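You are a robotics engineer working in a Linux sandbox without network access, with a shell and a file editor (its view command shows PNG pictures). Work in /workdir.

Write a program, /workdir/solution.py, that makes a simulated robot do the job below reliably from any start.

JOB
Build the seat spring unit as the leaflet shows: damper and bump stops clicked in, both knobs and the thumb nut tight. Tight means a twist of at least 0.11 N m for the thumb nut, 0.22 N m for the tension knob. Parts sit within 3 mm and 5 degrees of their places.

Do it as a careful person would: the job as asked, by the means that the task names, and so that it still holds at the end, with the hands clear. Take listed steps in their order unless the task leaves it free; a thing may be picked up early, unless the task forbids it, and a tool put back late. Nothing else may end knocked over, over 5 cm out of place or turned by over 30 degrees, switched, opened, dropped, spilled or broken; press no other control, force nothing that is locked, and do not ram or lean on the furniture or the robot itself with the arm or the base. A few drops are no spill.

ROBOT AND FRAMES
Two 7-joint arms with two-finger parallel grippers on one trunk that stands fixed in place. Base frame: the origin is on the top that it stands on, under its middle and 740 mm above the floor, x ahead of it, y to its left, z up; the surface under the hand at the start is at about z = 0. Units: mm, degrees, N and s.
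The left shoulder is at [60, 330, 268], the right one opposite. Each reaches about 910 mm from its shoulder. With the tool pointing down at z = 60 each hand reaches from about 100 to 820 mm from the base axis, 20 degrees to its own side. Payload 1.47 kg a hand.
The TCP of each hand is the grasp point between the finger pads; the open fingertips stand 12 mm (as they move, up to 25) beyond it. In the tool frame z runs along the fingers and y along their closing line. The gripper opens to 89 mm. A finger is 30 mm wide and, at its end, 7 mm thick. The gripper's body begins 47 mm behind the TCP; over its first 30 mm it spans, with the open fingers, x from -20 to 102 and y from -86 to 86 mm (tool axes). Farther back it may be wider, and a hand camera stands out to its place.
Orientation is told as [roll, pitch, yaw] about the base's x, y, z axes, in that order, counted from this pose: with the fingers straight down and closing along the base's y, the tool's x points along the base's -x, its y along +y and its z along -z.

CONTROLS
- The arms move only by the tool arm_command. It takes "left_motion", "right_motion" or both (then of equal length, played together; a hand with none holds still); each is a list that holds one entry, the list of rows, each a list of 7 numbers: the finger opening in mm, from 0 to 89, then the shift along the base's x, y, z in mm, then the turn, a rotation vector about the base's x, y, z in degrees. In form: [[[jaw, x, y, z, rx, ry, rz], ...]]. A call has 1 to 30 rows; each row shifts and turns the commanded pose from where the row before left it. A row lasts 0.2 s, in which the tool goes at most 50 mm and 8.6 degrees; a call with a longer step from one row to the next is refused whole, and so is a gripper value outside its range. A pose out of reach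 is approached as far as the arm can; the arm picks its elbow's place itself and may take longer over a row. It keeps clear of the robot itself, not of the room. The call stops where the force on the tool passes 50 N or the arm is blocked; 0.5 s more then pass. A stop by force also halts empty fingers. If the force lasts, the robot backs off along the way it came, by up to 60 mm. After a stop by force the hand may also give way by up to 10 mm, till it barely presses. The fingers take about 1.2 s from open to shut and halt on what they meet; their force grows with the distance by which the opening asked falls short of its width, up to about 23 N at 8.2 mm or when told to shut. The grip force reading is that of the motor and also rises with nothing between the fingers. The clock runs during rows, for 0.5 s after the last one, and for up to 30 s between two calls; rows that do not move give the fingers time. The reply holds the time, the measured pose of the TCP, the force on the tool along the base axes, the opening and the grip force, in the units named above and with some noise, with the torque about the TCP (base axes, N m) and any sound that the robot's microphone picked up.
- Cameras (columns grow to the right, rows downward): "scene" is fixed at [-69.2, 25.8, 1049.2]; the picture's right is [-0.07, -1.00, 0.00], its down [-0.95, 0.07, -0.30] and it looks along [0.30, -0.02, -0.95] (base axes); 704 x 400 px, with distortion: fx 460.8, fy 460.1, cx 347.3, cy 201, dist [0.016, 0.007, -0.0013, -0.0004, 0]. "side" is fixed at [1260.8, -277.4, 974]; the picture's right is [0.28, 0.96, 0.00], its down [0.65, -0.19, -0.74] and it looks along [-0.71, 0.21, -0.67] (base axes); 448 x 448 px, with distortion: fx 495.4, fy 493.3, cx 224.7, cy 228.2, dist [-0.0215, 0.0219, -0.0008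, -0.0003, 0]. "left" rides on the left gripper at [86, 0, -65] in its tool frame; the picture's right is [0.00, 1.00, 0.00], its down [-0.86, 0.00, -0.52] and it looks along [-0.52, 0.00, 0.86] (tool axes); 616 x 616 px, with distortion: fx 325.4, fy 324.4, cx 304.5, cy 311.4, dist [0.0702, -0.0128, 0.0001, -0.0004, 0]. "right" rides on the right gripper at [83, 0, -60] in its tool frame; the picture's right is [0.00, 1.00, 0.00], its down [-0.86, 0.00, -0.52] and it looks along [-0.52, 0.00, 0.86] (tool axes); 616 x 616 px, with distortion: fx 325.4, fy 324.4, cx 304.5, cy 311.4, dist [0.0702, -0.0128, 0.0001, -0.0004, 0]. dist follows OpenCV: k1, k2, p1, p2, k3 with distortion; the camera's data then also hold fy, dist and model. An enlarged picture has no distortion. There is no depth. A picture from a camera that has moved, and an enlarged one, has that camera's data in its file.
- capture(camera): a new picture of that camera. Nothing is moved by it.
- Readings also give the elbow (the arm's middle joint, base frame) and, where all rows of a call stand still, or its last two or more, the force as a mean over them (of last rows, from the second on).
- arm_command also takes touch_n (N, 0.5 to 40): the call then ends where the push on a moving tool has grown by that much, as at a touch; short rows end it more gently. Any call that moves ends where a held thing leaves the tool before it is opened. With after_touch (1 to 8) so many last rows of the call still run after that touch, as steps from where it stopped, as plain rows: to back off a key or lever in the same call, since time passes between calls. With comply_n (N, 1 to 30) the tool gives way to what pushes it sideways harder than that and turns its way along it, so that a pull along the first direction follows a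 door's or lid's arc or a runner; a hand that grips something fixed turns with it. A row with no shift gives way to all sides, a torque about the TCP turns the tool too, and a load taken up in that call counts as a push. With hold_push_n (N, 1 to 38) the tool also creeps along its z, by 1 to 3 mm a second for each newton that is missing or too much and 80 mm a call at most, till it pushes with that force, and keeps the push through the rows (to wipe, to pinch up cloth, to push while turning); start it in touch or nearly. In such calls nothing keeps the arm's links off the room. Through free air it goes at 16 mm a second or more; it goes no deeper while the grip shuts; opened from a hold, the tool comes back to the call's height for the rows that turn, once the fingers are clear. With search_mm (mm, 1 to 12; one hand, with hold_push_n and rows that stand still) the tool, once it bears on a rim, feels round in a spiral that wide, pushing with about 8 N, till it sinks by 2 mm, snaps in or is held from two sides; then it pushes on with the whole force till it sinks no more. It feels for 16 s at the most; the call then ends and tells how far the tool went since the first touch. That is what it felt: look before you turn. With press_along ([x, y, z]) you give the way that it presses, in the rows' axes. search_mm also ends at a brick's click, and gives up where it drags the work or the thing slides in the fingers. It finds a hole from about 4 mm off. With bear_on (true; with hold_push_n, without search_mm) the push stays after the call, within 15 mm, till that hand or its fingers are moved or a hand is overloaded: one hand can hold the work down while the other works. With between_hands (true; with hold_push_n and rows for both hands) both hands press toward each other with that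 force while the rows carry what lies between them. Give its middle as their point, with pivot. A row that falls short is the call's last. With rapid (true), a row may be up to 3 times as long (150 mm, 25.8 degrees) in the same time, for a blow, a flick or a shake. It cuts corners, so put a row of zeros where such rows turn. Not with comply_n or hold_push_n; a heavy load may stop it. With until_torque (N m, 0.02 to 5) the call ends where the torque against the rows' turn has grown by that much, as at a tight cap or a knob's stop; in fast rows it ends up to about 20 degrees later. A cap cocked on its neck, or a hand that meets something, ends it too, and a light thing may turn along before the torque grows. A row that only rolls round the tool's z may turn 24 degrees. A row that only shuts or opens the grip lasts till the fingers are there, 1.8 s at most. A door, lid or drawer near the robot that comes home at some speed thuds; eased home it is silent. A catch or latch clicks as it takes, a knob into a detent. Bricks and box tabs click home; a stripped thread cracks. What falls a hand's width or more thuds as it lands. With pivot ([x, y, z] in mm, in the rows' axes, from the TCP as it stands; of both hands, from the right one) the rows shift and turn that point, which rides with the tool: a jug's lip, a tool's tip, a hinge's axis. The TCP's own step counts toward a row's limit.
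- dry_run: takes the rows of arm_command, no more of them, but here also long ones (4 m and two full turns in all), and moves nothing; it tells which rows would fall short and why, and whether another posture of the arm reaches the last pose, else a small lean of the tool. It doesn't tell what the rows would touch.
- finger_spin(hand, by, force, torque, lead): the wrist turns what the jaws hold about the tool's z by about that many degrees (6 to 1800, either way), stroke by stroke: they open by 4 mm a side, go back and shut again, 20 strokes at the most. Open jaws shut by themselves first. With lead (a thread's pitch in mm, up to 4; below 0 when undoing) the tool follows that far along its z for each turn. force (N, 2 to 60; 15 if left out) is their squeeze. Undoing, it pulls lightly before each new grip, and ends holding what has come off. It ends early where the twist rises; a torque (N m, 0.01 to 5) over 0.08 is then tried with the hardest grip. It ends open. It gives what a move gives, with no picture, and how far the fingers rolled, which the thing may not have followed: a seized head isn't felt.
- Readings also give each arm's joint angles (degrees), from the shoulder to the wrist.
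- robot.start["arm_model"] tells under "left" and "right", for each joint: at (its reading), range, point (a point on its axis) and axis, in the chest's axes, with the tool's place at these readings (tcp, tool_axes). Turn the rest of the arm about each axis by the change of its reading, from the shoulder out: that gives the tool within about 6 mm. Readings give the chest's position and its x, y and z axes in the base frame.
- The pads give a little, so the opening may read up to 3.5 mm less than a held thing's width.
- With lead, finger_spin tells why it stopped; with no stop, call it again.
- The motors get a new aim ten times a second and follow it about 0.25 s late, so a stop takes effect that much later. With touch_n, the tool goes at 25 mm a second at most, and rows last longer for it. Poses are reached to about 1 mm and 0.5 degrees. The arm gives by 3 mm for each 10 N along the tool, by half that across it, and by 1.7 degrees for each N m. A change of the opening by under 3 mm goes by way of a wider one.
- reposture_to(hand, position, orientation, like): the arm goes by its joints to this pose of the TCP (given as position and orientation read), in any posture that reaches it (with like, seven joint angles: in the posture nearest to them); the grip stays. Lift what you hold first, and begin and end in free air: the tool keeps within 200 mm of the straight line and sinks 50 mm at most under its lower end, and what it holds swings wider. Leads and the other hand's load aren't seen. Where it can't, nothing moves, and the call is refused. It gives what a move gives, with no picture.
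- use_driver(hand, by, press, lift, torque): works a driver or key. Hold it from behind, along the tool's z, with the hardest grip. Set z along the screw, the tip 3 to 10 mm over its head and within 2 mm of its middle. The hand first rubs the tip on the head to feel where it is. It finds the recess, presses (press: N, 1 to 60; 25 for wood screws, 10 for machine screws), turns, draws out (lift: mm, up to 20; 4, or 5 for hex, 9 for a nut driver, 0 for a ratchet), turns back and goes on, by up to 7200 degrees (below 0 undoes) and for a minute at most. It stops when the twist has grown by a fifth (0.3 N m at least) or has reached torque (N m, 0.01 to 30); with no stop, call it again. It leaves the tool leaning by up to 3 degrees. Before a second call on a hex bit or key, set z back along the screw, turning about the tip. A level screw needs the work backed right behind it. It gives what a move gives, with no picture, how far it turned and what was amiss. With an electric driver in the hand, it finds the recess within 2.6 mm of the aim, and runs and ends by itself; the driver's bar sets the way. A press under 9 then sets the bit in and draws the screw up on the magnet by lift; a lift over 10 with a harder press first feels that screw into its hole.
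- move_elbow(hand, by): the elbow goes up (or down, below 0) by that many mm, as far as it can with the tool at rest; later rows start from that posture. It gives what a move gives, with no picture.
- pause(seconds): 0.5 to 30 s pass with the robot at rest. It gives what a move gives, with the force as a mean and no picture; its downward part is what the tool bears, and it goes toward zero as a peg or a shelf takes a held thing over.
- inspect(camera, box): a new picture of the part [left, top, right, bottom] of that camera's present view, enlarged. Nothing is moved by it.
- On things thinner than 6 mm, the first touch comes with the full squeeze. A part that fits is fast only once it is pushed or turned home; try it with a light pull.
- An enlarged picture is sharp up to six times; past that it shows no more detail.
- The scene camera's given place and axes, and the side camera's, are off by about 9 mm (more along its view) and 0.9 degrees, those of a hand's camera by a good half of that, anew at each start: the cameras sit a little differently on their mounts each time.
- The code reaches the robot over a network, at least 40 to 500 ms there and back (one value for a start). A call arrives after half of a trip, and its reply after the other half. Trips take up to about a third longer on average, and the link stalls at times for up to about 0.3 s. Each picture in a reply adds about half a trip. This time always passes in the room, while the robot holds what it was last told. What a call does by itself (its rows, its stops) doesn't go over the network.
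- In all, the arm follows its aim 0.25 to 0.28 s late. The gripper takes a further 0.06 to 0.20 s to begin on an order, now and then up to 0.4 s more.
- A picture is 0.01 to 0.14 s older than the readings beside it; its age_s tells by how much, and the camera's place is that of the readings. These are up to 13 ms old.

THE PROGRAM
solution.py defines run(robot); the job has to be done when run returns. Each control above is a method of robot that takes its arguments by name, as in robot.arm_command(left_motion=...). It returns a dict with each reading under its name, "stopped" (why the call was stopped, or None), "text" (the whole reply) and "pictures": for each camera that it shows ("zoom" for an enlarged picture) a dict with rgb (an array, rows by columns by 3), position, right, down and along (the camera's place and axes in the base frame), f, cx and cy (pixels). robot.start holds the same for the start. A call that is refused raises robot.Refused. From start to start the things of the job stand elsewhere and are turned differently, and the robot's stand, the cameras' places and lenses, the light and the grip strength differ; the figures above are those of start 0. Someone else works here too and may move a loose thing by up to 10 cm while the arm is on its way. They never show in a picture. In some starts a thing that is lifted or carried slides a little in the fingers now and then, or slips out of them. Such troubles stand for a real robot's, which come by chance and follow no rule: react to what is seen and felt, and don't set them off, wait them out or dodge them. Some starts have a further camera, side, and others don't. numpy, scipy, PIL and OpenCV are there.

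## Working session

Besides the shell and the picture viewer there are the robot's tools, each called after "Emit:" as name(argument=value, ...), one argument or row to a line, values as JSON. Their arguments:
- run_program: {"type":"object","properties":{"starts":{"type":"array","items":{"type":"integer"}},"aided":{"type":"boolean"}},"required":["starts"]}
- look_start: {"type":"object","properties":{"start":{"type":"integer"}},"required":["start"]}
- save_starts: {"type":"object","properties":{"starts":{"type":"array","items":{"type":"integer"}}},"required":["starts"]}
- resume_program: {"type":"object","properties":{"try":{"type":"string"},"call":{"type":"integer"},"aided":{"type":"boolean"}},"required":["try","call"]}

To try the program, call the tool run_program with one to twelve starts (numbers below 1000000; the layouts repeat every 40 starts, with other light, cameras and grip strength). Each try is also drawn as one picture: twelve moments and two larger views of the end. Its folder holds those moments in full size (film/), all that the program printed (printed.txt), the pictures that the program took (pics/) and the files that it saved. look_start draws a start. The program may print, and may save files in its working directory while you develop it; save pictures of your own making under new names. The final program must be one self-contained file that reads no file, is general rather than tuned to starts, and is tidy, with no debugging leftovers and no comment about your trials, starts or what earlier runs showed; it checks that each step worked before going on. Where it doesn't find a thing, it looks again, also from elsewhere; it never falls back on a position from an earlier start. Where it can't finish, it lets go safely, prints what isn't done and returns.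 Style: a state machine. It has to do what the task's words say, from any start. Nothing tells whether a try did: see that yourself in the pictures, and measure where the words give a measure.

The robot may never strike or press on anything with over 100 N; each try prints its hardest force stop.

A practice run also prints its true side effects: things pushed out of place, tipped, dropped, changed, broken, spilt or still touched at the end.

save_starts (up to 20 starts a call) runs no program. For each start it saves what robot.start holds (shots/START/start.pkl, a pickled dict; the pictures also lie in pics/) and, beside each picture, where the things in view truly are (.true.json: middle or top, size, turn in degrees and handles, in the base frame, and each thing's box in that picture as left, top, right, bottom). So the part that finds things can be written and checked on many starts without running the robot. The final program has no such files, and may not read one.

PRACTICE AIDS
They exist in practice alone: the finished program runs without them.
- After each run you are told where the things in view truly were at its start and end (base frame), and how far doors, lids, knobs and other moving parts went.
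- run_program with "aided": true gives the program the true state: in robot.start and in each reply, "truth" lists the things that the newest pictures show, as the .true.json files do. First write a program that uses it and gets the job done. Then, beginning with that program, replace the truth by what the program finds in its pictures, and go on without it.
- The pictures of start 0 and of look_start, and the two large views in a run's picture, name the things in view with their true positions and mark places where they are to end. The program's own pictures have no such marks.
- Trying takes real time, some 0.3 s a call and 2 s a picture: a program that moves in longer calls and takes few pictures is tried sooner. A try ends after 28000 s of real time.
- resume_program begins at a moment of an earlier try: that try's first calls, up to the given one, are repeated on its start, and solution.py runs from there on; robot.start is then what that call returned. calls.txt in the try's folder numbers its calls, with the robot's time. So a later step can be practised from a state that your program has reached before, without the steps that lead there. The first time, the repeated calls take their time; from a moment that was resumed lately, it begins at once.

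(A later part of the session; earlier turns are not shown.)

```bash
cd /workdir && cat src/h_job.py | head -520
```

```text
# ---------------------------------------------------------------- the job

PATIENCE = 40  # how many attempts one part gets


class Job:
    """The state machine. Each state is a method that gives the next state, or None at the end."""

    def __init__(self, robot):
        self.things = [Thing("clamp", CLAMP, pose()), Thing("pole", POLE, pose())]
        self.arms = [Arm(robot, name, self.things) for name in HANDS]
        self.arms[0].other, self.arms[1].other = self.arms[::-1]
        self.base = self.part = self.plan = self.goal = None
        self.views, self.blanks, self.doubted, self.trail, self.attempts = [], [], [], None, 0

    def run(self):
        state = self.survey
        while state:
            try:
                state = state()
            except Exception as trouble:
                note("TROUBLE", state.__name__, str(trouble)[:150] if isinstance(trouble, Trouble) else _tb.format_exc()[-900:])
                print(f"{state.__name__}: {trouble}")
                self.attempts += 1
                if self.plan and not isinstance(trouble, Slipped):
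                    self.plan.arm.poor_holds.append(self.plan.pinch.hold)
                if not self.base or self.attempts > PATIENCE:
                    state = self.finish
                elif isinstance(trouble, Declined) and state in (self.approach, self.carry):
                    state = self.adapt if self.plan.arm.load else self.choose
                else:
                    state = self.recover

    # What is known

    def parts(self, kind):
        return [thing for thing in self.things if thing.kind is kind]

    def open_seats(self, kind):
        return [seat for seat in kind.seats if not any(part.home and part.seat == seat for part in self.parts(kind))]

    def next_kind(self):
        return next((kind for kind in LEAFLET_ORDER if self.open_seats(kind)), None)

    def others(self, thing):
        return [other for other in self.things if other is not thing]

    def height_over_seat(self):
        return self.part.pose[2, 3] - self.goal[2, 3]

    def best_viewpoint(self, point, distance, screens):
        """The arm that sees the point best from about this far, and its pose and posture for that; or None."""
        viewpoints = [(arm, arm.viewpoint(point, distance, screens)) for arm in self.arms]
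        found = [(arm, *viewpoint) for arm, viewpoint in viewpoints if viewpoint]
        return min(found, key=lambda entry: entry[3] + entry[0].parked)[:3] if found else None

    def close_up(self, arm, part, margin=40):
        return arm.look() if part.kind is BRACKET else arm.look(part.middle, 2 * part.shape.radius + margin)

    def two_sides(self, part):
        """Close views of a part from two sides, as far as they can be had."""
        core, screens = apply(part.pose, part.kind.core), self.others(part)
        viewpoint = self.best_viewpoint(core, 300 if part.kind is BRACKET else 250, screens)
        if not viewpoint:
            return []
        arm, tool, joints = viewpoint
        arm.grip(WIDE)
        arm.swing(tool, joints)
        views = [self.close_up(arm, part, 90)]
        viewpoint = arm.viewpoint(core, 250, screens, bearing(-tool[:, 0]) + 120)
        if viewpoint:
            arm.swing(*viewpoint[:2])
            views.append(self.close_up(arm, part, 90))
        return views

    # States: getting to know the table

    def survey(self):
        for arm in self.arms:
            arm.lift(max(0, 380 - arm.pose[2, 3]))
        for azimuths in ((-45, -10), (25, 60)):
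            for arm, azimuth in itertools.product(self.arms, azimuths):
                arm.swing(arm.around(azimuth, 470, 390, 15))
                self.views.append(arm.look())
            place = find_base(self.views)
            if place is not None:
                break
        else:
            raise Trouble("the base is nowhere to be seen")
        for arm in self.arms:
            place = calibrate(arm, self.views, place)
        self.base = Thing("base", BASE, place)
        self.things.append(self.base)
        self.spot_leaflet()
        return self.calibrate_cameras

    def spot_leaflet(self):
        place = find_leaflet(self.views, self.base.pose)
        if place is not None:
            self.things[:] = [thing for thing in self.things if thing.shape is not LEAFLET]
            self.things.append(Thing("leaflet", LEAFLET, place))
        note("leaflet", None if place is None else (apply(place, 96.5 * X), bearing(place[:, 0])))

    def calibrate_cameras(self):
        for arm in self.arms[::-1]:
            for yaw, along in zip((45, 135, 225, 315), 2 * POSTS):
                point = apply(self.base.pose, [along, 0, 30])
                viewpoint = arm.viewpoint(point, 290, self.others(self.base), bearing(self.base.pose[:, 0]) + yaw)
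                if viewpoint:
                    arm.swing(*viewpoint[:2])
                    self.views.append(arm.look())
            self.base.pose = calibrate(arm, self.views, self.base.pose)
        self.spot_leaflet()
        return self.take_stock

    def take_stock(self):
        """Looks round, first where a lost part has been, until all the parts are found."""
        passes = [] if self.trail is None else [(self.trail, 140, 0.65), (self.trail, 320, 0.55)]
        for centres, reach, least in passes + [(self.base.middle[None], 480, 0.4), (self.base.middle[None], 750, 0.25)]:
            self.scan(centres, reach)
            self.forget_moved()
            self.spot_things(least)
            missing = [kind for kind in LEAFLET_ORDER if len(self.parts(kind)) < len(kind.seats)]
            note("missing", [kind.name for kind in missing], len(self.views))
            if not missing or reach > 300 and self.trail is not None and self.next_kind() not in missing:
                break
        if self.trail is None:
            middles = [thing.middle[:2] for thing in self.things if thing.kind or thing.shape in (BASE, RACK, REST)]
            for arm in self.arms:
                arm.ground = cv2.convexHull(np.float32(middles))[:, 0].astype(float)
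        return self.choose

    def forget_moved(self):
        """Forgets the loose things that the views do not show where they were."""
        for thing in [thing for thing in self.things if thing.name in FURNITURE or thing.kind and thing.seat is None]:
            colour, others = thing.kind.colour if thing.kind else FURNITURE[thing.name][1], self.others(thing)
            views = showing(self.views, np.r_[thing.middle[:2], thing.top], others)
            views = [view for view in views if view.worth(thing.middle) > 0.5]
            if views and overlap(views, thing.shape, thing.pose, colour, others) < 0.2:
                note("forgot", thing.name, thing.middle)
                self.things[:] = others

    def scan(self, centres, reach):
        """Takes views of what has not yet been seen well of the table, so far round the centres."""
        points = np.c_[GRID[::25, ::25].reshape(-1, 2), np.full(GRID[::25, ::25, 0].size, 30)]
        if self.trail is not None:
            nooks = list(itertools.product((-150, -100, -50, 0, 50, 100, 150), (-62, -38, 38, 62), (25,)))
            points = np.r_[points, apply(self.base.pose, nooks)]
        points = points[(flat_distance(points[:, None], centres).min(1) < reach) & (points[:, 0] > 20)]
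        points = points[clearance(self.things, points[:, None], np.zeros(1)) > 10]
        while True:
            for view in self.views:
                points = points[~(view.sees(points, self.things) & (view.worth(points) > 0.5))]
            points = points[np.array([not off_table(self.views, point, self.things) for point in points], bool)]
            if not len(points):
                return
            near = np.linalg.norm(points - points[:, None], axis=2) < 200
            group = points[near[near.sum(1).argmax()]]
            aim = min(group, key=lambda point: np.linalg.norm(point - group.mean(0)))
            viewpoint = self.best_viewpoint(aim, 360, self.things)
            points = points[np.linalg.norm(points - aim, axis=1) > (60 if viewpoint else 110)]
            if viewpoint:
                arm, tool, joints = viewpoint
                arm.swing(tool, joints)
                self.views.append(arm.look())

    def spot_things(self, least):
        """Adds to the things those missing ones that the views show, the plainest first."""
        for item in ("rack", BRACKET, "rest", SPRING, CUP, DAMPER, BUFFER, KNOB, STOP, NUT, BUSH):
            found = []
            if item in FURNITURE and all(thing.name != item for thing in self.things):
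                found = find_furniture(self.views, item, *FURNITURE[item], self.things)
            elif item not in FURNITURE and len(self.parts(item)) < len(item.seats):
                blanks = [place for kind, place in self.blanks if kind is item]
                count = len(item.seats) - len(self.parts(item))
                found = find_parts(self.views, item, count, self.things, blanks, least, self.trail is not None)
            note("found" if self.trail is None else "again", [(thing.name, thing.middle, round(thing.tilt)) for thing in found]) if found else None
            self.things += found

    def look_over(self):
        """Finds out how a part lies, from two sides."""
        part = self.part
        core, views = apply(part.pose, part.kind.core), self.two_sides(part)
        if part.kind is BRACKET:
            place, score = examine_bracket(views, part.pose, self.others(part))
        else:
            place, score = examine(views, part.kind, core, self.others(part), True)
        if score < 0.5:
            note("look_over failed", score)
            self.blanks.append((part.kind, core))
            self.attempts += 2
            if score > 0.3:
                part.pose = place
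                return self.nudge
            if not self.views:
                return self.search
            self.things.remove(part)
            self.views += views
            return self.take_stock
        note("look_over", part.name, apply(place, part.shape.middle), round(angle_between(place[:3, 2], Z)), round(bearing(place[:3, 2])), score)
        part.pose, part.sure = place, True
        return self.choose

    def search(self):
        """Forgets where the part was, and all the old views."""
        if self.part:
            first = (self.plan.pick.tool if self.plan else self.part.pose)[:3, 3]
            self.trail = np.linspace(first, self.part.middle, 6)
            self.things[:] = self.others(self.part)
        self.views, self.plan, self.part = [], None, None
        self.attempts += 1
        for arm in self.arms:
            arm.grip(WIDE)
        return self.take_stock if self.attempts < PATIENCE else self.finish

    # States: one part

    def choose(self):
        """Picks the next part in the leaflet's order, and the way to handle it."""
        kind = self.next_kind()
        parts = [part for part in self.parts(kind) if not part.home] if kind else []
        self.plan = self.part = None
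        self.attempts += 1
        if not kind or self.attempts > PATIENCE:
            return self.finish
        if not parts:
            print(f"a {kind.name} is missing")
            self.trail, self.blanks = self.base.middle[None], []
            self.attempts += 8
            return self.search
        begun = [part for part in parts if part.seat is not None]
        doubtful = [part for part in parts if not part.sure]
        if begun:
            plans = [(plan_regrip(self.arms, begun[0]), begun[0])]
        elif doubtful:
            self.part = doubtful[0]
            return self.look_over
        else:
            plans = [(make_plan(self.arms, part, self.base, self.open_seats(kind)), part) for part in parts]
        plans = [pair for pair in plans if pair[0]]
        if not plans:
            print(f"no way to take the {kind.name}")
            self.part = (begun or parts)[0]
            self.attempts += 2
            return self.nudge
        self.plan, self.part = min(plans, key=lambda pair: pair[0].cost + 4 * (pair[0].seat is None))
        if self.plan.cost > 32 and not begun and self.attempts > 7 and self.attempts % 3:
            return self.nudge
        self.part.pose, self.views = self.plan.pick.tool @ self.plan.pinch.before, []
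        self.goal = self.plan.place.tool @ self.plan.pinch.hold
        note("plan", kind.name, self.plan.arm.name, self.plan.seat, round(self.plan.cost, 1), "lean", round(angle_between(self.plan.pinch.hold[:3, 2], -Z)), "drop", self.plan.place.drop)
        return self.approach

    def approach(self):
        """Hovers over the part and makes sure that it is still there."""
        plan, part, arm = self.plan, self.part, self.plan.arm
        arm.grip(plan.pinch.width + GAP)
        hover = shifted(plan.pick.tool, plan.pick.rise * Z)
        arm.swing(hover, plan.pick.joints)
        if part.seat is not None:
            return self.pick
        view, things = self.close_up(arm, part), self.others(part)
        spread = [4, 4, 0, 0, 0, 10 * (part.tilt > 10 or part.kind in (KNOB, BRACKET))]
        if part.kind is BRACKET and part.pose[2, 3] > 1:
            spread = [3, 3, 2, 3, 3, 2]
        place, score = judged([view], part.kind, slid(view, part.shape, part.pose, things, 10)[0], things, spread)
        note("seen", place[:3, 3], place[:3, 3] - part.pose[:3, 3], round(angle_between(place[:3, 2], Z)), round(score, 2))
        if score < 0.68 and all(np.linalg.norm(part.middle - doubted) > 5 for doubted in self.doubted):
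            self.doubted.append(part.middle)
            return self.look_over if score > 0.45 else self.search
        if score < 0.5:
            return self.pick  # it has been looked for and found in the same place
        part.pose = place
        plan.pick = pick_station(arm, part, plan.pinch, place[None])
        return self.pick if plan.pick else self.choose

    def pick(self):
        plan, part, arm = self.plan, self.part, self.plan.arm
        arm.glide(shifted(plan.pick.tool, min(plan.pick.rise, 55) * Z))
        if arm.glide(plan.pick.tool, touch_n=6):
            arm.aim = plan.pick.tool
            arm.settle((1, 1, 1))
        elif arm.pose[2, 3] > plan.pick.tool[2, 3] + plan.pinch.slack:
            raise Trouble(f"the fingers met something on the way to the {part.name}")
        if part.seat is not None and part.kind in THREADS:
            return self.tighten
        arm.grip(0)
        note("gripped", arm.width, arm.force)
        if abs(arm.width - plan.pinch.width + 1) > 3.5:
            raise Trouble(f"the fingers did not close on the {part.name} as they should")
        miss = apply(inverse(arm.pose), plan.pick.tool[:3, 3])
        arm.load, arm.hold, arm.clicked = part, shifted(plan.pinch.hold, miss * [1, 0, 1]), False
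        part.pose = arm.pose @ arm.hold
        if part.seat is not None:
            part.seat, part.fast = None, part.kind in CLICKING and arm.feels_hold()
            return self.release if part.fast else self.insert
        if not arm.lift(plan.pick.rise):
            raise Trouble(f"the {part.name} is stuck")
        return self.carry

    def carry(self):
        """Takes the part to just above its place, and measures there how it sits in the fingers."""
        plan, part, arm = self.plan, self.part, self.plan.arm
        arm.swing(shifted(plan.place.tool, plan.place.rise * Z), plan.place.joints)
        self.goal = plan.place.tool @ plan.pinch.hold
        view = self.close_up(arm, part, 40)
        hold, support = find_hold(view, part.kind, arm.hold)
        note("held", (hold - arm.hold)[:3, 3], turn_between(arm.hold, hold), round(support, 2), arm.width)
        if support > 0.4:
            arm.hold, part.pose = hold, arm.pose @ hold
        if support < 0.65 and plan.seat is not None and len(self.doubted) < 3:
            print(f"it is not clear how the {part.name} sits in the fingers")
            self.doubted.append(part.middle)
            plan.seat = None
            return self.adapt
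        if np.linalg.norm(turn_between(arm.hold, plan.pinch.hold)) > 8:
            return self.adapt
        return self.set_down if plan.seat is None else self.line_up

    def adapt(self):
        """Finds a new way to the seat, or else to the table, for the part as it now sits in the fingers."""
        plan, part, arm = self.plan, self.part, self.plan.arm
        pinch = Pinch(arm.hold, plan.pinch.width, 0)
        place = plan.seat is not None and seat_station(arm, part, pinch, on_seat(part.kind, self.base, plan.seat))
        if not place:
            plan.seat, place = None, table_station(arm, part, pinch, landings(arm, part, [arm]))
        note("adapt", plan.seat, place and place.cost)
        self.attempts += 1
        if self.attempts > PATIENCE:
            return self.finish
        plan.pinch, plan.place = pinch, place or plan.pick
        return self.carry

    def set_down(self):
        arm = self.plan.arm
        self.goal = shifted(self.goal, max(-underside(self.part.kind, self.goal), 0) * Z)
        arm.glide(shifted(self.goal, 12 * Z) @ inverse(arm.hold))
        arm.lift(-13, 2, touch_n=3)
        self.part.pose = shifted(arm.pose @ arm.hold, -self.height_over_seat() * Z)
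        self.part.sure = False
        if self.part.tilt > 60:
            arm.poor_holds.append(self.plan.pinch.hold)
        self.let_go()
        return self.choose

    def let_go(self):
        plan, arm = self.plan, self.plan.arm
        arm.load = None
        arm.grip(plan.pinch.width + GAP)
        arm.lift(plan.place.tool[2, 3] + plan.place.rise - arm.pose[2, 3])

    def line_up(self):
        """Brings the part to just above its hole, post or rod."""
        plan, part, arm = self.plan, self.part, self.plan.arm
        place = refit_base(arm.look(), self.base.pose, assembly(self.things), self.things)
        change = place @ inverse(self.base.pose)
        note("base", place[:3, 3] - self.base.pose[:3, 3], turn_between(self.base.pose, place)[2].round(2))
        if abs(place - self.base.pose).max() > 4 or abs(turn_between(self.base.pose, place)[2]) > 2:
            for thing in assembly(self.things):
                thing.pose = change @ thing.pose
            return self.adapt
        self.goal = change @ self.goal
        over = shifted(self.goal, (part.kind.entry + 6 - self.goal[2, 3]) * Z) @ inverse(arm.hold)
        if arm.pose[2, 3] > over[2, 3] + 35:
            arm.glide(shifted(over, 25 * Z))
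        if not arm.glide(over, touch_n=9):
            raise Trouble(f"the {part.name} met something")
        arm.settle()
        note("over", (part.pose - self.goal)[:3, 3], turn_between(self.goal, part.pose))
        return self.insert

    def lower(self, end):
        """Lowers the part till it is so high over its seat or gets no further."""
        arm = self.plan.arm
        for _ in range(5):
            before = self.height_over_seat()
            arm.lift(end - before - 1, 3 if before - end < 45 else 40, touch_n=9)
            note("down", (self.part.pose - self.goal)[:3, 3], arm.force, bool(arm.stopped), arm.clicked)
            if not end + 1 <= self.height_over_seat() <= before - 0.7:
                break

    def insert(self):
        """Lowers the part into or over its counterpart, feeling for the way in where it bears on the rim."""
        plan, part, arm = self.plan, self.part, self.plan.arm
        kind = part.kind
        end = THREADS[kind][2] if kind in THREADS else plan.place.drop
        self.lower(end)
        at_catch = kind in CLICKING and (arm.clicked or part.pose[2, 3] < kind.entry - 4)
        if self.height_over_seat() > end + (6 if kind is BRACKET else 2.5) and not at_catch:
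            arm.play(arm.still(2), hold_push_n=10, search_mm=4, press_along=[0, 0, -1])
            arm.aim = arm.pose
            note("searched", (part.pose - self.goal)[:3, 3], arm.force, arm.stopped, arm.clicked)
            self.lower(end)
        if part.pose[2, 3] > kind.entry - 2.5:
            raise Trouble(f"the {part.name} does not go in")
        return self.click if kind in CLICKING else self.release

    def click(self):
        """Pushes the part home; where no click is heard, a light pull tells whether it is fast."""
        part, arm = self.part, self.plan.arm
        if not arm.clicked:
            arm.lift(-self.height_over_seat() - 8, 2, touch_n=19)
            note("pushed", (part.pose - self.goal)[:3, 3], arm.force, bool(arm.stopped), arm.clicked)
        part.fast = arm.clicked or arm.feels_hold()
        if not part.fast:
            print(f"the {part.name} has not clicked in")
            arm.poor_holds.append(self.plan.pinch.hold)
            arm.lift(-4, 1, touch_n=4)
        return self.release

    def release(self):
        self.let_go()
        self.part.seat = self.plan.seat
        self.part.pose = shifted(self.goal, THREADS[self.part.kind][2] * Z) if self.part.kind in THREADS else self.goal
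        return self.check

    def check(self):
        """Looks whether the part sits where it should; where that is not plain, from two more sides."""
        part, kind = self.part, self.part.kind
        views = [self.close_up(self.plan.arm, part)]
        place, score = examine_seated(views, part, self.others(part))
        note("check", place[:3, 3] - part.pose[:3, 3], round(score, 2))
        if score < 0.62:
            place, score = examine_seated(views + self.two_sides(part), part, self.others(part))
            note("check again", place[:3, 3] - part.pose[:3, 3], round(score, 2))
        if score < 0.5:
            print(f"the {kind.name} is not in its place")
            return self.search
        as_expected = abs((place - part.pose)[2, 3]) < (4.5 if kind in (SPRING, KNOB) else 3)
        part.pose = shifted(place, (part.pose - place)[:3, 3] * [1, 1, as_expected])
        part.home = part.pose[2, 3] < kind.height + 3 and (part.fast or kind not in (*CLICKING, *THREADS))
        if part.home:
            self.attempts, self.blanks, self.doubted = 0, [], []
            for arm in self.arms:
                arm.poor_holds.clear()
        return self.choose

    def tighten(self):
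        """Screws the knob or the nut down until the twist shows that it is tight."""
        plan, part, arm = self.plan, self.part, self.plan.arm
        pitch, tight, _ = THREADS[part.kind]
        start = arm.pose[2, 3]
        for _ in range(6):
            arm.call("finger_spin", hand=arm.name, by=1800, torque=tight + 0.13, lead=pitch)
            note("spin", (arm.pose - plan.pick.tool)[:3, 3], arm.text.split("chest axes")[1][55:].replace("\n", " | "))
            if "stopped:" in arm.text:
                break
        part.fast = "rose to the torque" in arm.text
        part.pose = shifted(part.pose, max(arm.pose[2, 3] - start, part.kind.height - part.pose[2, 3]) * Z)
        arm.aim, arm.jaw = arm.pose, arm.width
        self.let_go()
        part.pose = part.pose @ pose(turn=bearing((inverse(part.pose) @ arm.pose @ plan.pinch.hold)[:, 0]) * Z)
        return self.check

    # States: when something went wrong, and at the end

    def nudge(self):
        """Pushes a part that cannot be taken, or not be made out, to where it has more room."""
        plan = self.plan = plan_nudge(self.arms, self.part) if self.part.seat is None else None
        note("nudge", self.part.name, self.part.middle, plan and (plan.arm.name, round(plan.cost, 1), (plan.place.tool - plan.pick.tool)[:3, 3]))
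        if plan:
            arm, push = plan.arm, (plan.place.tool - plan.pick.tool)[:3, 3]
            arm.poor_holds.append(plan.pinch.hold)
            arm.grip(0)
            arm.swing(shifted(plan.pick.tool, plan.pick.rise * Z), plan.pick.joints)
            arm.glide(shifted(plan.pick.tool, min(plan.pick.rise, self.part.top - plan.pick.tool[2, 3] + 35) * Z))
            if arm.glide(plan.pick.tool, touch_n=5):
                arm.glide(plan.place.tool, touch_n=8)
                arm.glide(shifted(arm.aim, -4 * unit(push)))
            arm.lift(plan.pick.tool[2, 3] + plan.pick.rise - arm.pose[2, 3])
            self.part.pose = shifted(self.part.pose, push)
        return self.search

    def recover(self):
        """Backs the hand out; goes on with the part if it is still in the fingers, or else looks for it."""
        if not self.plan:
            return self.search
        plan, arm = self.plan, self.plan.arm
        arm.aim = arm.pose
        if not arm.load:
            arm.grip(min(max(arm.width, plan.pinch.width) + GAP, WIDE))
        if not arm.parked:
            hover = plan.place.tool[2, 3] + plan.place.rise if arm.load else 150
            arm.lift(max(hover - arm.pose[2, 3], 0))
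        if arm.load and arm.distrust(plan.pinch.hold) > 8:
            plan.seat = None
            return self.adapt
        if arm.load:
            return self.carry
        if plan.seat is not None and np.linalg.norm((self.part.pose - self.goal)[:2, 3]) < 12:
            return self.release  # it may have fallen into its place
        return self.search

    def finish(self):
        """Puts back what a hand still holds, takes the arms away and tells what is not done."""
        for arm in self.arms:
            try:
                if arm.load:
                    arm.swing(shifted(self.plan.pick.tool, self.plan.pick.rise * Z), self.plan.pick.joints)
                    arm.glide(self.plan.pick.tool, touch_n=4)
                    arm.load = None
                    arm.grip(self.plan.pinch.width + GAP)
                    arm.lift(self.plan.pick.rise)
                arm.park()
            except Trouble as trouble:
                print(trouble)
        for kind in LEAFLET_ORDER:
            if self.open_seats(kind):
                print(f"not done: {len(self.open_seats(kind))} x {kind.name}")


def run(robot):
    Job(robot).run()
```

```bash
cd /workdir && cat src/g_plan.py
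```

```text
# ---------------------------------------------------------------- planning how to hold a part

GAP = 12  # how much wider than a part the fingers stand while they pass it
LEANS = either_way(4, 8, 16, 24, 30, 38, 45, 52, 60, 70, 90, 120, 135, 150)
CUP_RIM, KNOB_LOBES, BOSS_BAND = (0, 5, 50), (12, 22, 43.3), (5, 24, 17.6)  # further bands that the fingers may take
DROPS = {CUP: (0, 12, 24, 30, 36, 42, 48), SPRING: (0, 10, 20)}  # how far a part may be left to slide down its post


@dataclass
class Pinch:
    """A way to hold a part: the part's pose in the tool's frame, the opening, and how poor a hold it is."""
    hold: np.ndarray
    width: float
    cost: float
    slack: float = 2.0  # how far short of it the fingers may stop and still get a grip
    roll: float = 0.0  # how far the closing fingers tip the part over, for a hand that cannot stand level

    @property
    def before(self):
        """The part's pose in the tool's frame before the fingers close."""
        return pose(turn=self.roll * self.hold[:3, 0]) @ self.hold


@dataclass
class Station:
    """Where the hand takes or leaves a part, how high above that it hovers first, and in which posture."""
    tool: np.ndarray
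    rise: float
    joints: np.ndarray
    drop: float
    cost: float


@dataclass
class Plan:
    arm: Arm
    pinch: Pinch
    pick: Station
    place: Station
    seat: float  # None where the part is only set down elsewhere on the table

    @property
    def cost(self):
        own = self.pinch.cost + self.pick.cost + self.place.cost
        return own + 0.3 * self.arm.parked + self.arm.distrust(self.pinch.hold)


def only_pads_touch(kind, pinch):
    part = [Thing(kind.name, kind.shape, pinch.hold)]
    tests = [(finger_spheres(pinch.width + gap), 0.8) for gap in (GAP, 3)] + [(hand_spheres(pinch.width), 2.5)]
    return all(clearance(part, spheres[None, :, :3], spheres[:, 3])[0] > least for spheres, least in tests)


def round_pinches(band, floor, leans=LEANS):
    """Holds on a round band, with the hand leaning about the closing line; the fingers end above the floor."""
    low, high, width = band
    tip, found = finger_tip(width), []
    for lean, depth in itertools.product(leans, (2, 4, 6, 8, 10, 13, 16)):
        middle = high - 2 if abs(lean) < 40 else low + 2 if abs(lean) > 140 else (low + high) / 2
        for aside in either_way(6, 11) if lean else (0,):
            tool = pose(middle * Z, (180 + lean) * Y) @ pose([aside, 0, depth - tip])
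            line = apply(inverse(tool), np.arange(low + 0.25, high, 0.5)[:, None] * Z)
            line = line[(abs(line[:, 0]) < 14) & (line[:, 2] < tip - 1.5)]
            if len(line) >= 10 and (abs(lean) > 40 or apply(tool, tip * Z)[2] > floor):
                bite = tip - line[:, 2].min()
                cost = min(abs(lean), 60) / 12 + max(14 - len(line) / 2, 0) / 5 + max(8 - bite, 0) / 4 + abs(aside) / 16
                found.append(Pinch(inverse(tool), width, cost))
    return found


def bracket_pinches():
    """Holds across the bracket with the hand leaning along it, and holds on a boss with the hand leaning across it."""
    found = []
    for along, lean, bite in itertools.product(either_way(8, 16, 24), either_way(5, 10), (15, 11, 8, 4.9)):
        depth = bite - 2.5 - 15 * np.sin(np.radians(abs(lean)))
        tool = pose([along, 0, 2.5], (180 + lean) * Y) @ pose((depth - finger_tip(48)) * Z)
        found.append(Pinch(inverse(tool), 48, abs(along) / 8 + abs(lean) / 4 + (15 - bite) / 6, max(bite - 4.5, 2)))
    for lean, turn in itertools.product(either_way(8, 16, 24, 30, 38, 45), (90, 65, 115)):
        for pinch in round_pinches(BOSS_BAND, 5, [lean]):
            for boss in (STOP_X, -STOP_X):
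                hold = pinch.hold @ inverse(pose(boss * X, turn * Z))
                found.append(Pinch(hold, pinch.width, 6 + 2 * pinch.cost + abs(turn - 90) / 15, 5))
    return found


@functools.cache
def families(kind):
    """The holds on this kind of part, best first, in groups that have the hand turned in the same way."""
    floor = kind.band[0] - 3 * (kind in THREADS)
    found = bracket_pinches() if kind is BRACKET else round_pinches(kind.band, floor)
    if kind is CUP:
        found += [Pinch(pinch.hold, pinch.width, pinch.cost + 3) for pinch in round_pinches(CUP_RIM, -9)]
    if kind is KNOB:
        found += [Pinch(pinch.hold @ pose(turn=30 * Z), pinch.width, pinch.cost + 4)
                  for pinch in round_pinches(KNOB_LOBES, floor)]
    if kind is SPRING:
        found += [Pinch(pinch.hold @ pose(turn=twist * Z), pinch.width, pinch.cost + 12, roll=roll)
                  for pinch in found if pinch.cost < 3.5 for roll in (15, -15) for twist in (0, 5, -5)]
    groups = {}
    for pinch in sorted(found, key=lambda pinch: pinch.cost):
        group = groups.setdefault((pinch.width, pinch.roll, *np.round(pinch.hold[:3, :3], 2).flat), [])
        if all(np.linalg.norm(pinch.hold - other.hold) > 2.9 for other in group) and only_pads_touch(kind, pinch):
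            group.append(pinch)
    return [group for group in groups.values() if group]


def promising(arms, kind, *targets):
    """Gives (least cost, hold, arm), cheapest first, for holds with which an arm gets to one pose of each target."""
    queue = [(group[0].cost, n, group, arm) for n, (group, arm) in enumerate(itertools.product(families(kind), arms))]
    heapq.heapify(queue)
    serial = itertools.count(len(queue))
    while queue:
        cost, _, entry, arm = heapq.heappop(queue)
        if isinstance(entry, Pinch):
            yield cost, entry, arm
            continue
        extra = 0.3 * arm.parked
        for places in targets:
            tools = upright_tools(places, entry[0]) if extra < np.inf else ()
            extra += arm.ease(pose(20 * Z) @ tools) if len(tools) else np.inf
        for pinch in entry if extra < np.inf else ():
            heapq.heappush(queue, (pinch.cost + extra, next(serial), pinch, arm))


def upright_tools(places, pinch):
    """Those tool poses for the part at the places in which the fingers close level and do not point up."""
    tools = places @ inverse(pinch.hold)
    return tools[(abs(tools[:, 2, 1]) < 0.27) & (tools[:, 2, 2] < 0.05)]


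def spins(kind, place, free):
    """The part's pose turned about its own axis in all the ways that look the same to the fingers."""
    step = 180 if kind is BRACKET else 60 if kind is KNOB and not free else 15
    if step == 15 and np.linalg.norm(place[2, :2]) > 0.1:
        place = place @ pose(turn=bearing(place[2]) * Z)
    ends = [place] + [place @ pose(kind.shape.high[2] * Z, 180 * Y)] * (kind in (SPRING, BUFFER) and not free)
    return np.array([end @ pose(turn=angle * Z) for end in ends for angle in range(0, 360, step)])


def stations(arm, part, pinch, places, rise, drops=(0,), beside=()):
    """The tool poses that have the part at one of the places and can be reached from straight above.

    The hand hovers higher by the rise. It may come close to the things beside the place.
    """
    tools, opening, found = upright_tools(places, pinch), pinch.width + GAP, []
    hand, highest = arm.hand(opening), pose(drops[-1] * Z) @ tools
    tools = tools[(np.minimum(arm.lowest(highest, opening), arm.lowest(highest, pinch.width)) > 0)]
    things = [thing for thing in arm.things if thing is not part]
    if len(tools):
        tools = tools[clearance(things, placed(pose(drops[-1] * Z) @ tools, hand), hand[:, 3], 1) > 0.8]
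    if not len(tools):
        return []
    joints, fine = arm.chain.solve(pose(rise * Z) @ tools)
    tools, joints = tools[fine], joints[fine]
    if not len(tools):
        return []
    lifts = np.unique(np.r_[drops, rise * np.array([0, 0.1, 0.22, 0.36, 0.55, 0.75, 1])])
    ladder = np.concatenate([pose(lift * Z) @ tools for lift in lifts])
    postures, fine = arm.chain.solve(ladder, np.tile(joints, (len(lifts), 1)))
    far = np.where(fine, arm.room(postures, opening, [thing for thing in things if thing not in beside]), -1)
    near = np.minimum(far, arm.room(postures, opening, [thing for thing in things if thing in beside], 8))
    far, near = far.reshape(len(lifts), -1), near.reshape(len(lifts), -1)
    strain = arm.strain(postures).reshape(len(lifts), -1).max(0)
    for drop in drops:
        free, touching = far[lifts >= drop].min(0), near[lifts >= drop].min(0) < (3 if drop else 0.8)
        cost = strain + 12 / np.maximum(free, 1) + drop / 30
        cost += np.maximum(8 - near[lifts >= drop + 12].min(0, initial=8), 0) / 4
        cost += np.maximum(3 - near[lifts >= drop].min(0), 0) * (2 if part.kind in CLICKING else 0.5)
        found += [Station(tools[k], rise, joints[k], drop, cost[k]) for k in np.flatnonzero(~touching & (free >= 1.5))]
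    return found


def cheaper(*options):
    return min((option for option in options if option), key=lambda option: option.cost, default=None)


def assembly(things):
    return [thing for thing in things if thing.shape is BASE or thing.seat is not None]


def pick_station(arm, part, pinch, places=None):
    places = (spins(part.kind, part.pose, False) if places is None else places) @ inverse(pinch.before) @ pinch.hold
    if part.seat is not None:
        rise = 25 if part.kind in THREADS else max(POST_TOP + 12 - part.pose[2, 3], 45)
        return cheaper(*stations(arm, part, pinch, places, rise, beside=assembly(arm.things)))
    beside = [thing for thing in arm.things if thing.shape is {DAMPER: RACK, BRACKET: REST}.get(part.kind)]
    rise = 35 if pinch.roll else max(100 - part.top, 80)
    return cheaper(*stations(arm, part, pinch, places, rise, beside=beside))


def on_seat(kind, base, seat):
    return spins(kind, base.pose @ pose([seat, 0, kind.height]), True)


def seat_station(arm, part, pinch, places):
    rise, drops = POST_TOP + 12 - part.kind.height, DROPS.get(part.kind, (0,))
    return cheaper(*stations(arm, part, pinch, places, rise, drops, assembly(arm.things)))


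def plan_mounting(arms, part, base, seats, limit):
    """The best way to take the part straight to one of the seats, if it may cost less than the limit; or None."""
    kind, best = part.kind, None
    targets = spins(kind, part.pose, False), np.concatenate([on_seat(kind, base, seat) for seat in seats])
    for least, pinch, arm in promising(arms, kind, *targets):
        if least + 1 >= (min(best.cost, limit) if best else limit):
            break
        pick = pick_station(arm, part, pinch)
        for seat in seats if pick else ():
            place = seat_station(arm, part, pinch, on_seat(kind, base, seat))
            best = cheaper(best, place and Plan(arm, pinch, pick, place, seat))
    return best


def plan_regrip(arms, part):
    """The best way to take hold again of a part that is on its post or in its hole, or None."""
    kind, best = part.kind, None
    for least, pinch, arm in promising(arms, kind, spins(kind, part.pose, False)):
        if best and least + 1 >= best.cost:
            break
        slant = angle_between(pinch.hold[:3, 2], -Z) * (kind in THREADS)
        pick = slant < 5 and pick_station(arm, part, pinch)
        if pick and kind in THREADS:
            pick.cost += slant / 2
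            best = cheaper(best, Plan(arm, pinch, pick, pick, part.seat))
        elif pick:
            home = shifted(pick.tool @ pinch.hold, (kind.height - part.pose[2, 3]) * Z)
            place = seat_station(arm, part, pinch, home[None])
            best = cheaper(best, place and Plan(arm, pinch, pick, place, part.seat))
    return best


def spot_costs(arms, spots, things):
    """How poor these places on the table are for the arms to take a part from: cramped, or hard to reach."""
    spots = spots * [1, 1, 0]
    gaps = np.min([clearance(things, spots[:, None] + height * Z, np.zeros(1), 90) for height in (10, 90, 170)], 0)
    reach = np.min([abs(flat_distance(spots, arm.chain.shoulder) - 450) for arm in arms], 0)
    outside = np.maximum(polygon_distance(arms[0].ground, spots[:, :2]), 0)
    return (90 - gaps) / 20 + np.maximum(40 - gaps, 0) / 10 + np.maximum(reach - 130, 0) / 30 + outside / 10


def sector(place):
    """In which twelfth of the circle the top of a lying part points."""
    return round(bearing(place[:, 2]) / 30) % 12


def righting_costs(arms, part, places):
    """For each sector, what it costs to take the part up from these places with a hold that can turn it upward."""
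    costs, tilt = np.full(12, 25.0), angle_between(places[0, :3, 2], Z)
    for arm, group in itertools.product(arms, families(part.kind)):
        if 28 < tilt - angle_between(group[0].hold[:3, 2], -Z) < 55 and not group[0].roll:
            clear = (pinch for pinch in group if (arm.lowest(upright_tools(places, pinch), pinch.width) > 0).any())
            for pinch in itertools.islice(clear, 1):
                for pick in stations(arm, part, pinch, places, 80):
                    k = sector(pick.tool @ pinch.hold)
                    costs[k] = min(costs[k], pick.cost)
    return costs


class Landing:
    """A way to leave a part on the table: at one spot and with one tilt, but with any heading."""

    def __init__(self, arms, part, spot, tilt, cost):
        self.arms, self.part, self.spot, self.tilt, self.cost = arms, part, spot, tilt, cost

    def places(self):
        kind, others = self.part.kind, [thing for thing in self.arms[0].things if thing is not self.part]
        headings = range(0, 360, 30) if self.tilt % 180 else range(0, 180, 15) if kind is BRACKET else (0,)
        places = np.array([resting(kind, self.spot, self.tilt, heading) for heading in headings])
        places = places[clearance(others, placed(places, kind.shape.spheres), np.ones(1)) > 15]
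        return np.reshape([spins(kind, place, True) for place in places], (-1, 4, 4))

    def onward_costs(self):
        lies = self.tilt % 180 and self.tilt in self.part.kind.tilts
        return righting_costs(self.arms, self.part, self.places) if lies else np.zeros(12)


def landings(arm, part, takers):
    """The ways to leave the part on the table where one of the takers gets at it well, the cheapest first."""
    kind, others, found = part.kind, [thing for thing in arm.things if thing is not part], []
    spots = GRID[::10, ::10].reshape(-1, 2)
    spots = np.c_[spots, np.zeros(len(spots))][polygon_distance(arm.ground, spots) < 0]
    costs = 0.75 * spot_costs(takers, spots, others) + 0.25 * spot_costs([arm], spots, others)
    costs += np.linalg.norm(spots - part.middle, axis=1) / 500
    ways = [(0, 3.0 * (kind is STOP))] + [(tilt, 2.0 + tilt / 15) for tilt in (25, 50) if kind is CUP]
    ways += [(tilt, 3.0 + tilt / 20 + 20 * (tilt > part.tilt + 25)) for tilt in kind.tilts
             if tilt < part.tilt + 25 or arm.load]
    for _ in range(12 if kind is BRACKET else 4):
        k = costs.argmin()
        found += [Landing([arm, arm.other], part, spots[k], tilt, costs[k] + extra) for tilt, extra in ways]
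        costs[flat_distance(spots, spots[k]) < (1 if kind is BRACKET else 50)] = np.inf
    return sorted(found, key=lambda landing: landing.cost)


def table_station(arm, part, pinch, ways):
    """The best of these ways to set the part down on the table, or None."""
    best = None
    for landing in ways:
        if best and landing.cost + 1 > best.cost:
            break
        for place in stations(arm, part, pinch, landing.places, 100):
            place.cost += landing.cost + landing.onward_costs[sector(place.tool @ pinch.hold)]
            best = cheaper(best, place)
    return best


def plan_relay(arms, part, base, seats):
    """The best way to set the part down where, and how, it can be taken for mounting; or None."""
    plain, best = families(part.kind)[0][0], None
    takers = [arm for arm in arms
              if any(seat_station(arm, part, plain, on_seat(part.kind, base, seat)) for seat in seats)] or arms
    ways = {arm: landings(arm, part, takers) for arm in arms}
    for least, pinch, arm in promising(arms, part.kind, spins(part.kind, part.pose, False)):
        if best and least + min(best.place.cost, 5) + 1 > best.cost:
            break
        pick = pick_station(arm, part, pinch)
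        place = pick and table_station(arm, part, pinch, ways[arm])
        best = cheaper(best, place and Plan(arm, pinch, pick, place, None))
    return best


def make_plan(arms, part, base, seats):
    """The best way to mount the part or, where that is poor, to get it to a better place first; or None."""
    direct = plan_mounting(arms, part, base, seats, 8)
    if direct and direct.cost < 8:
        return direct
    relay = plan_relay(arms, part, base, seats)
    direct = plan_mounting(arms, part, base, seats, relay.cost + 4 if relay else np.inf)
    return relay if relay and (not direct or relay.cost + 4 < direct.cost) else direct


def pushes(arms, part, others):
    """Gives (cost, way, length) for the ways in which the part is free to slide, also straight along the base."""
    lengths, base = np.arange(0, 101, 10), assembly(others)[0]
    around = apply(pose(turn=bearing(part.pose[:, 2]) * Z), np.c_[circle(1, count=16), np.zeros(16)])
    for way in (*around, base.pose[:3, 0], -base.pose[:3, 0]):
        slides = np.array([shifted(part.pose, length * way + 3 * Z) for length in lengths])
        gaps = clearance(others, placed(slides, part.shape.spheres), np.zeros(1), 3)
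        free = lengths[np.logical_and.accumulate(gaps > min(gaps[0], 0) - 4)][3:]
        if len(free):
            costs = spot_costs(arms, part.middle + free[:, None] * way, others) + free / 50
            yield costs.min(), way, free[costs.argmin()]


def plan_push(arm, part, tool, way, length, cost):
    """The plan to push the part so far along the way, with the shut fingers in line with this pose; or None."""
    others, hand = [thing for thing in arm.things if thing is not part], arm.hand(0)
    starts = np.array([shifted(tool, -back * way) for back in range(12, 120, 3)])
    start = starts[np.argmax(clearance([part], placed(starts, hand), hand[:, 3], 5) > 4)]
    end, rise = shifted(start, (length + 4) * way), max(170 - tool[2, 3], 40)
    down, up = (np.linspace(at, shifted(at, rise * Z), 9) for at in (start, end))
    path = np.r_[down[::-1], np.linspace(start, end, 12), up]
    if min(clearance(others, placed(path, hand), hand[:, 3], 2).min(), arm.lowest(path, 0).min()) < 1.5:
        return None
    joints, fine = arm.chain.solve(path)
    if not fine.all() or abs(np.diff(joints, axis=0)).max() > 0.5:
        return None
    if min(arm.room(joints[:9], 0).min(), arm.room(joints, 0, others).min()) < 1.5:
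        return None
    stations = [Station(at, rise, joints[0], 0, arm.strain(joints).max() / 2) for at in (start, end)]
    return Plan(arm, Pinch(inverse(start) @ part.pose, 0, cost), *stations, None)


def plan_nudge(arms, part):
    """The best way to push the part to where it has more room, or None."""
    others, best, tries = [thing for thing in arms[0].things if thing is not part], None, []
    floor, core = underside(part.kind, part.pose), apply(part.pose, part.kind.core)
    leans = [*itertools.product(either_way(18, 35, 55), either_way(12)), *((0, roll) for roll in (25, -25, 50, -50))]
    hand = arms[0].hand(0)
    for (cost, way, length), yaw, lean in itertools.product(pushes(arms, part, others), range(0, 360, 30), leans):
        tool = tool_pose((0, 0, 0), bearing(way) + yaw, *lean)
        lowest = placed(tool[None], finger_spheres(0))[..., 2].min() - 3.5
        tool = shifted(tool, np.r_[(core - apply(tool, (finger_tip(0) - 4) * Z))[:2], floor + 3 - lowest])
        asides = np.array(either_way(6, 12) if yaw % 180 == 90 else (0,))  # a finger's flat also pushes off centre
        tools = np.array([shifted(tool, aside * np.cross(way, Z)) for aside in asides])
        free = clearance(others, placed(tools, hand), hand[:, 3], 2) > 1.5
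        tries += [(cost + np.hypot(*lean) / 25 + abs(aside) / 6, tool, way, length)
                  for aside, tool in zip(asides[free], tools[free])]
    for (cost, *push), arm in itertools.product(sorted(tries, key=lambda entry: entry[0]), arms):
        if best and cost + 2 > best.cost:
            break
        best = cheaper(best, plan_push(arm, part, *push, cost))
    return best
```

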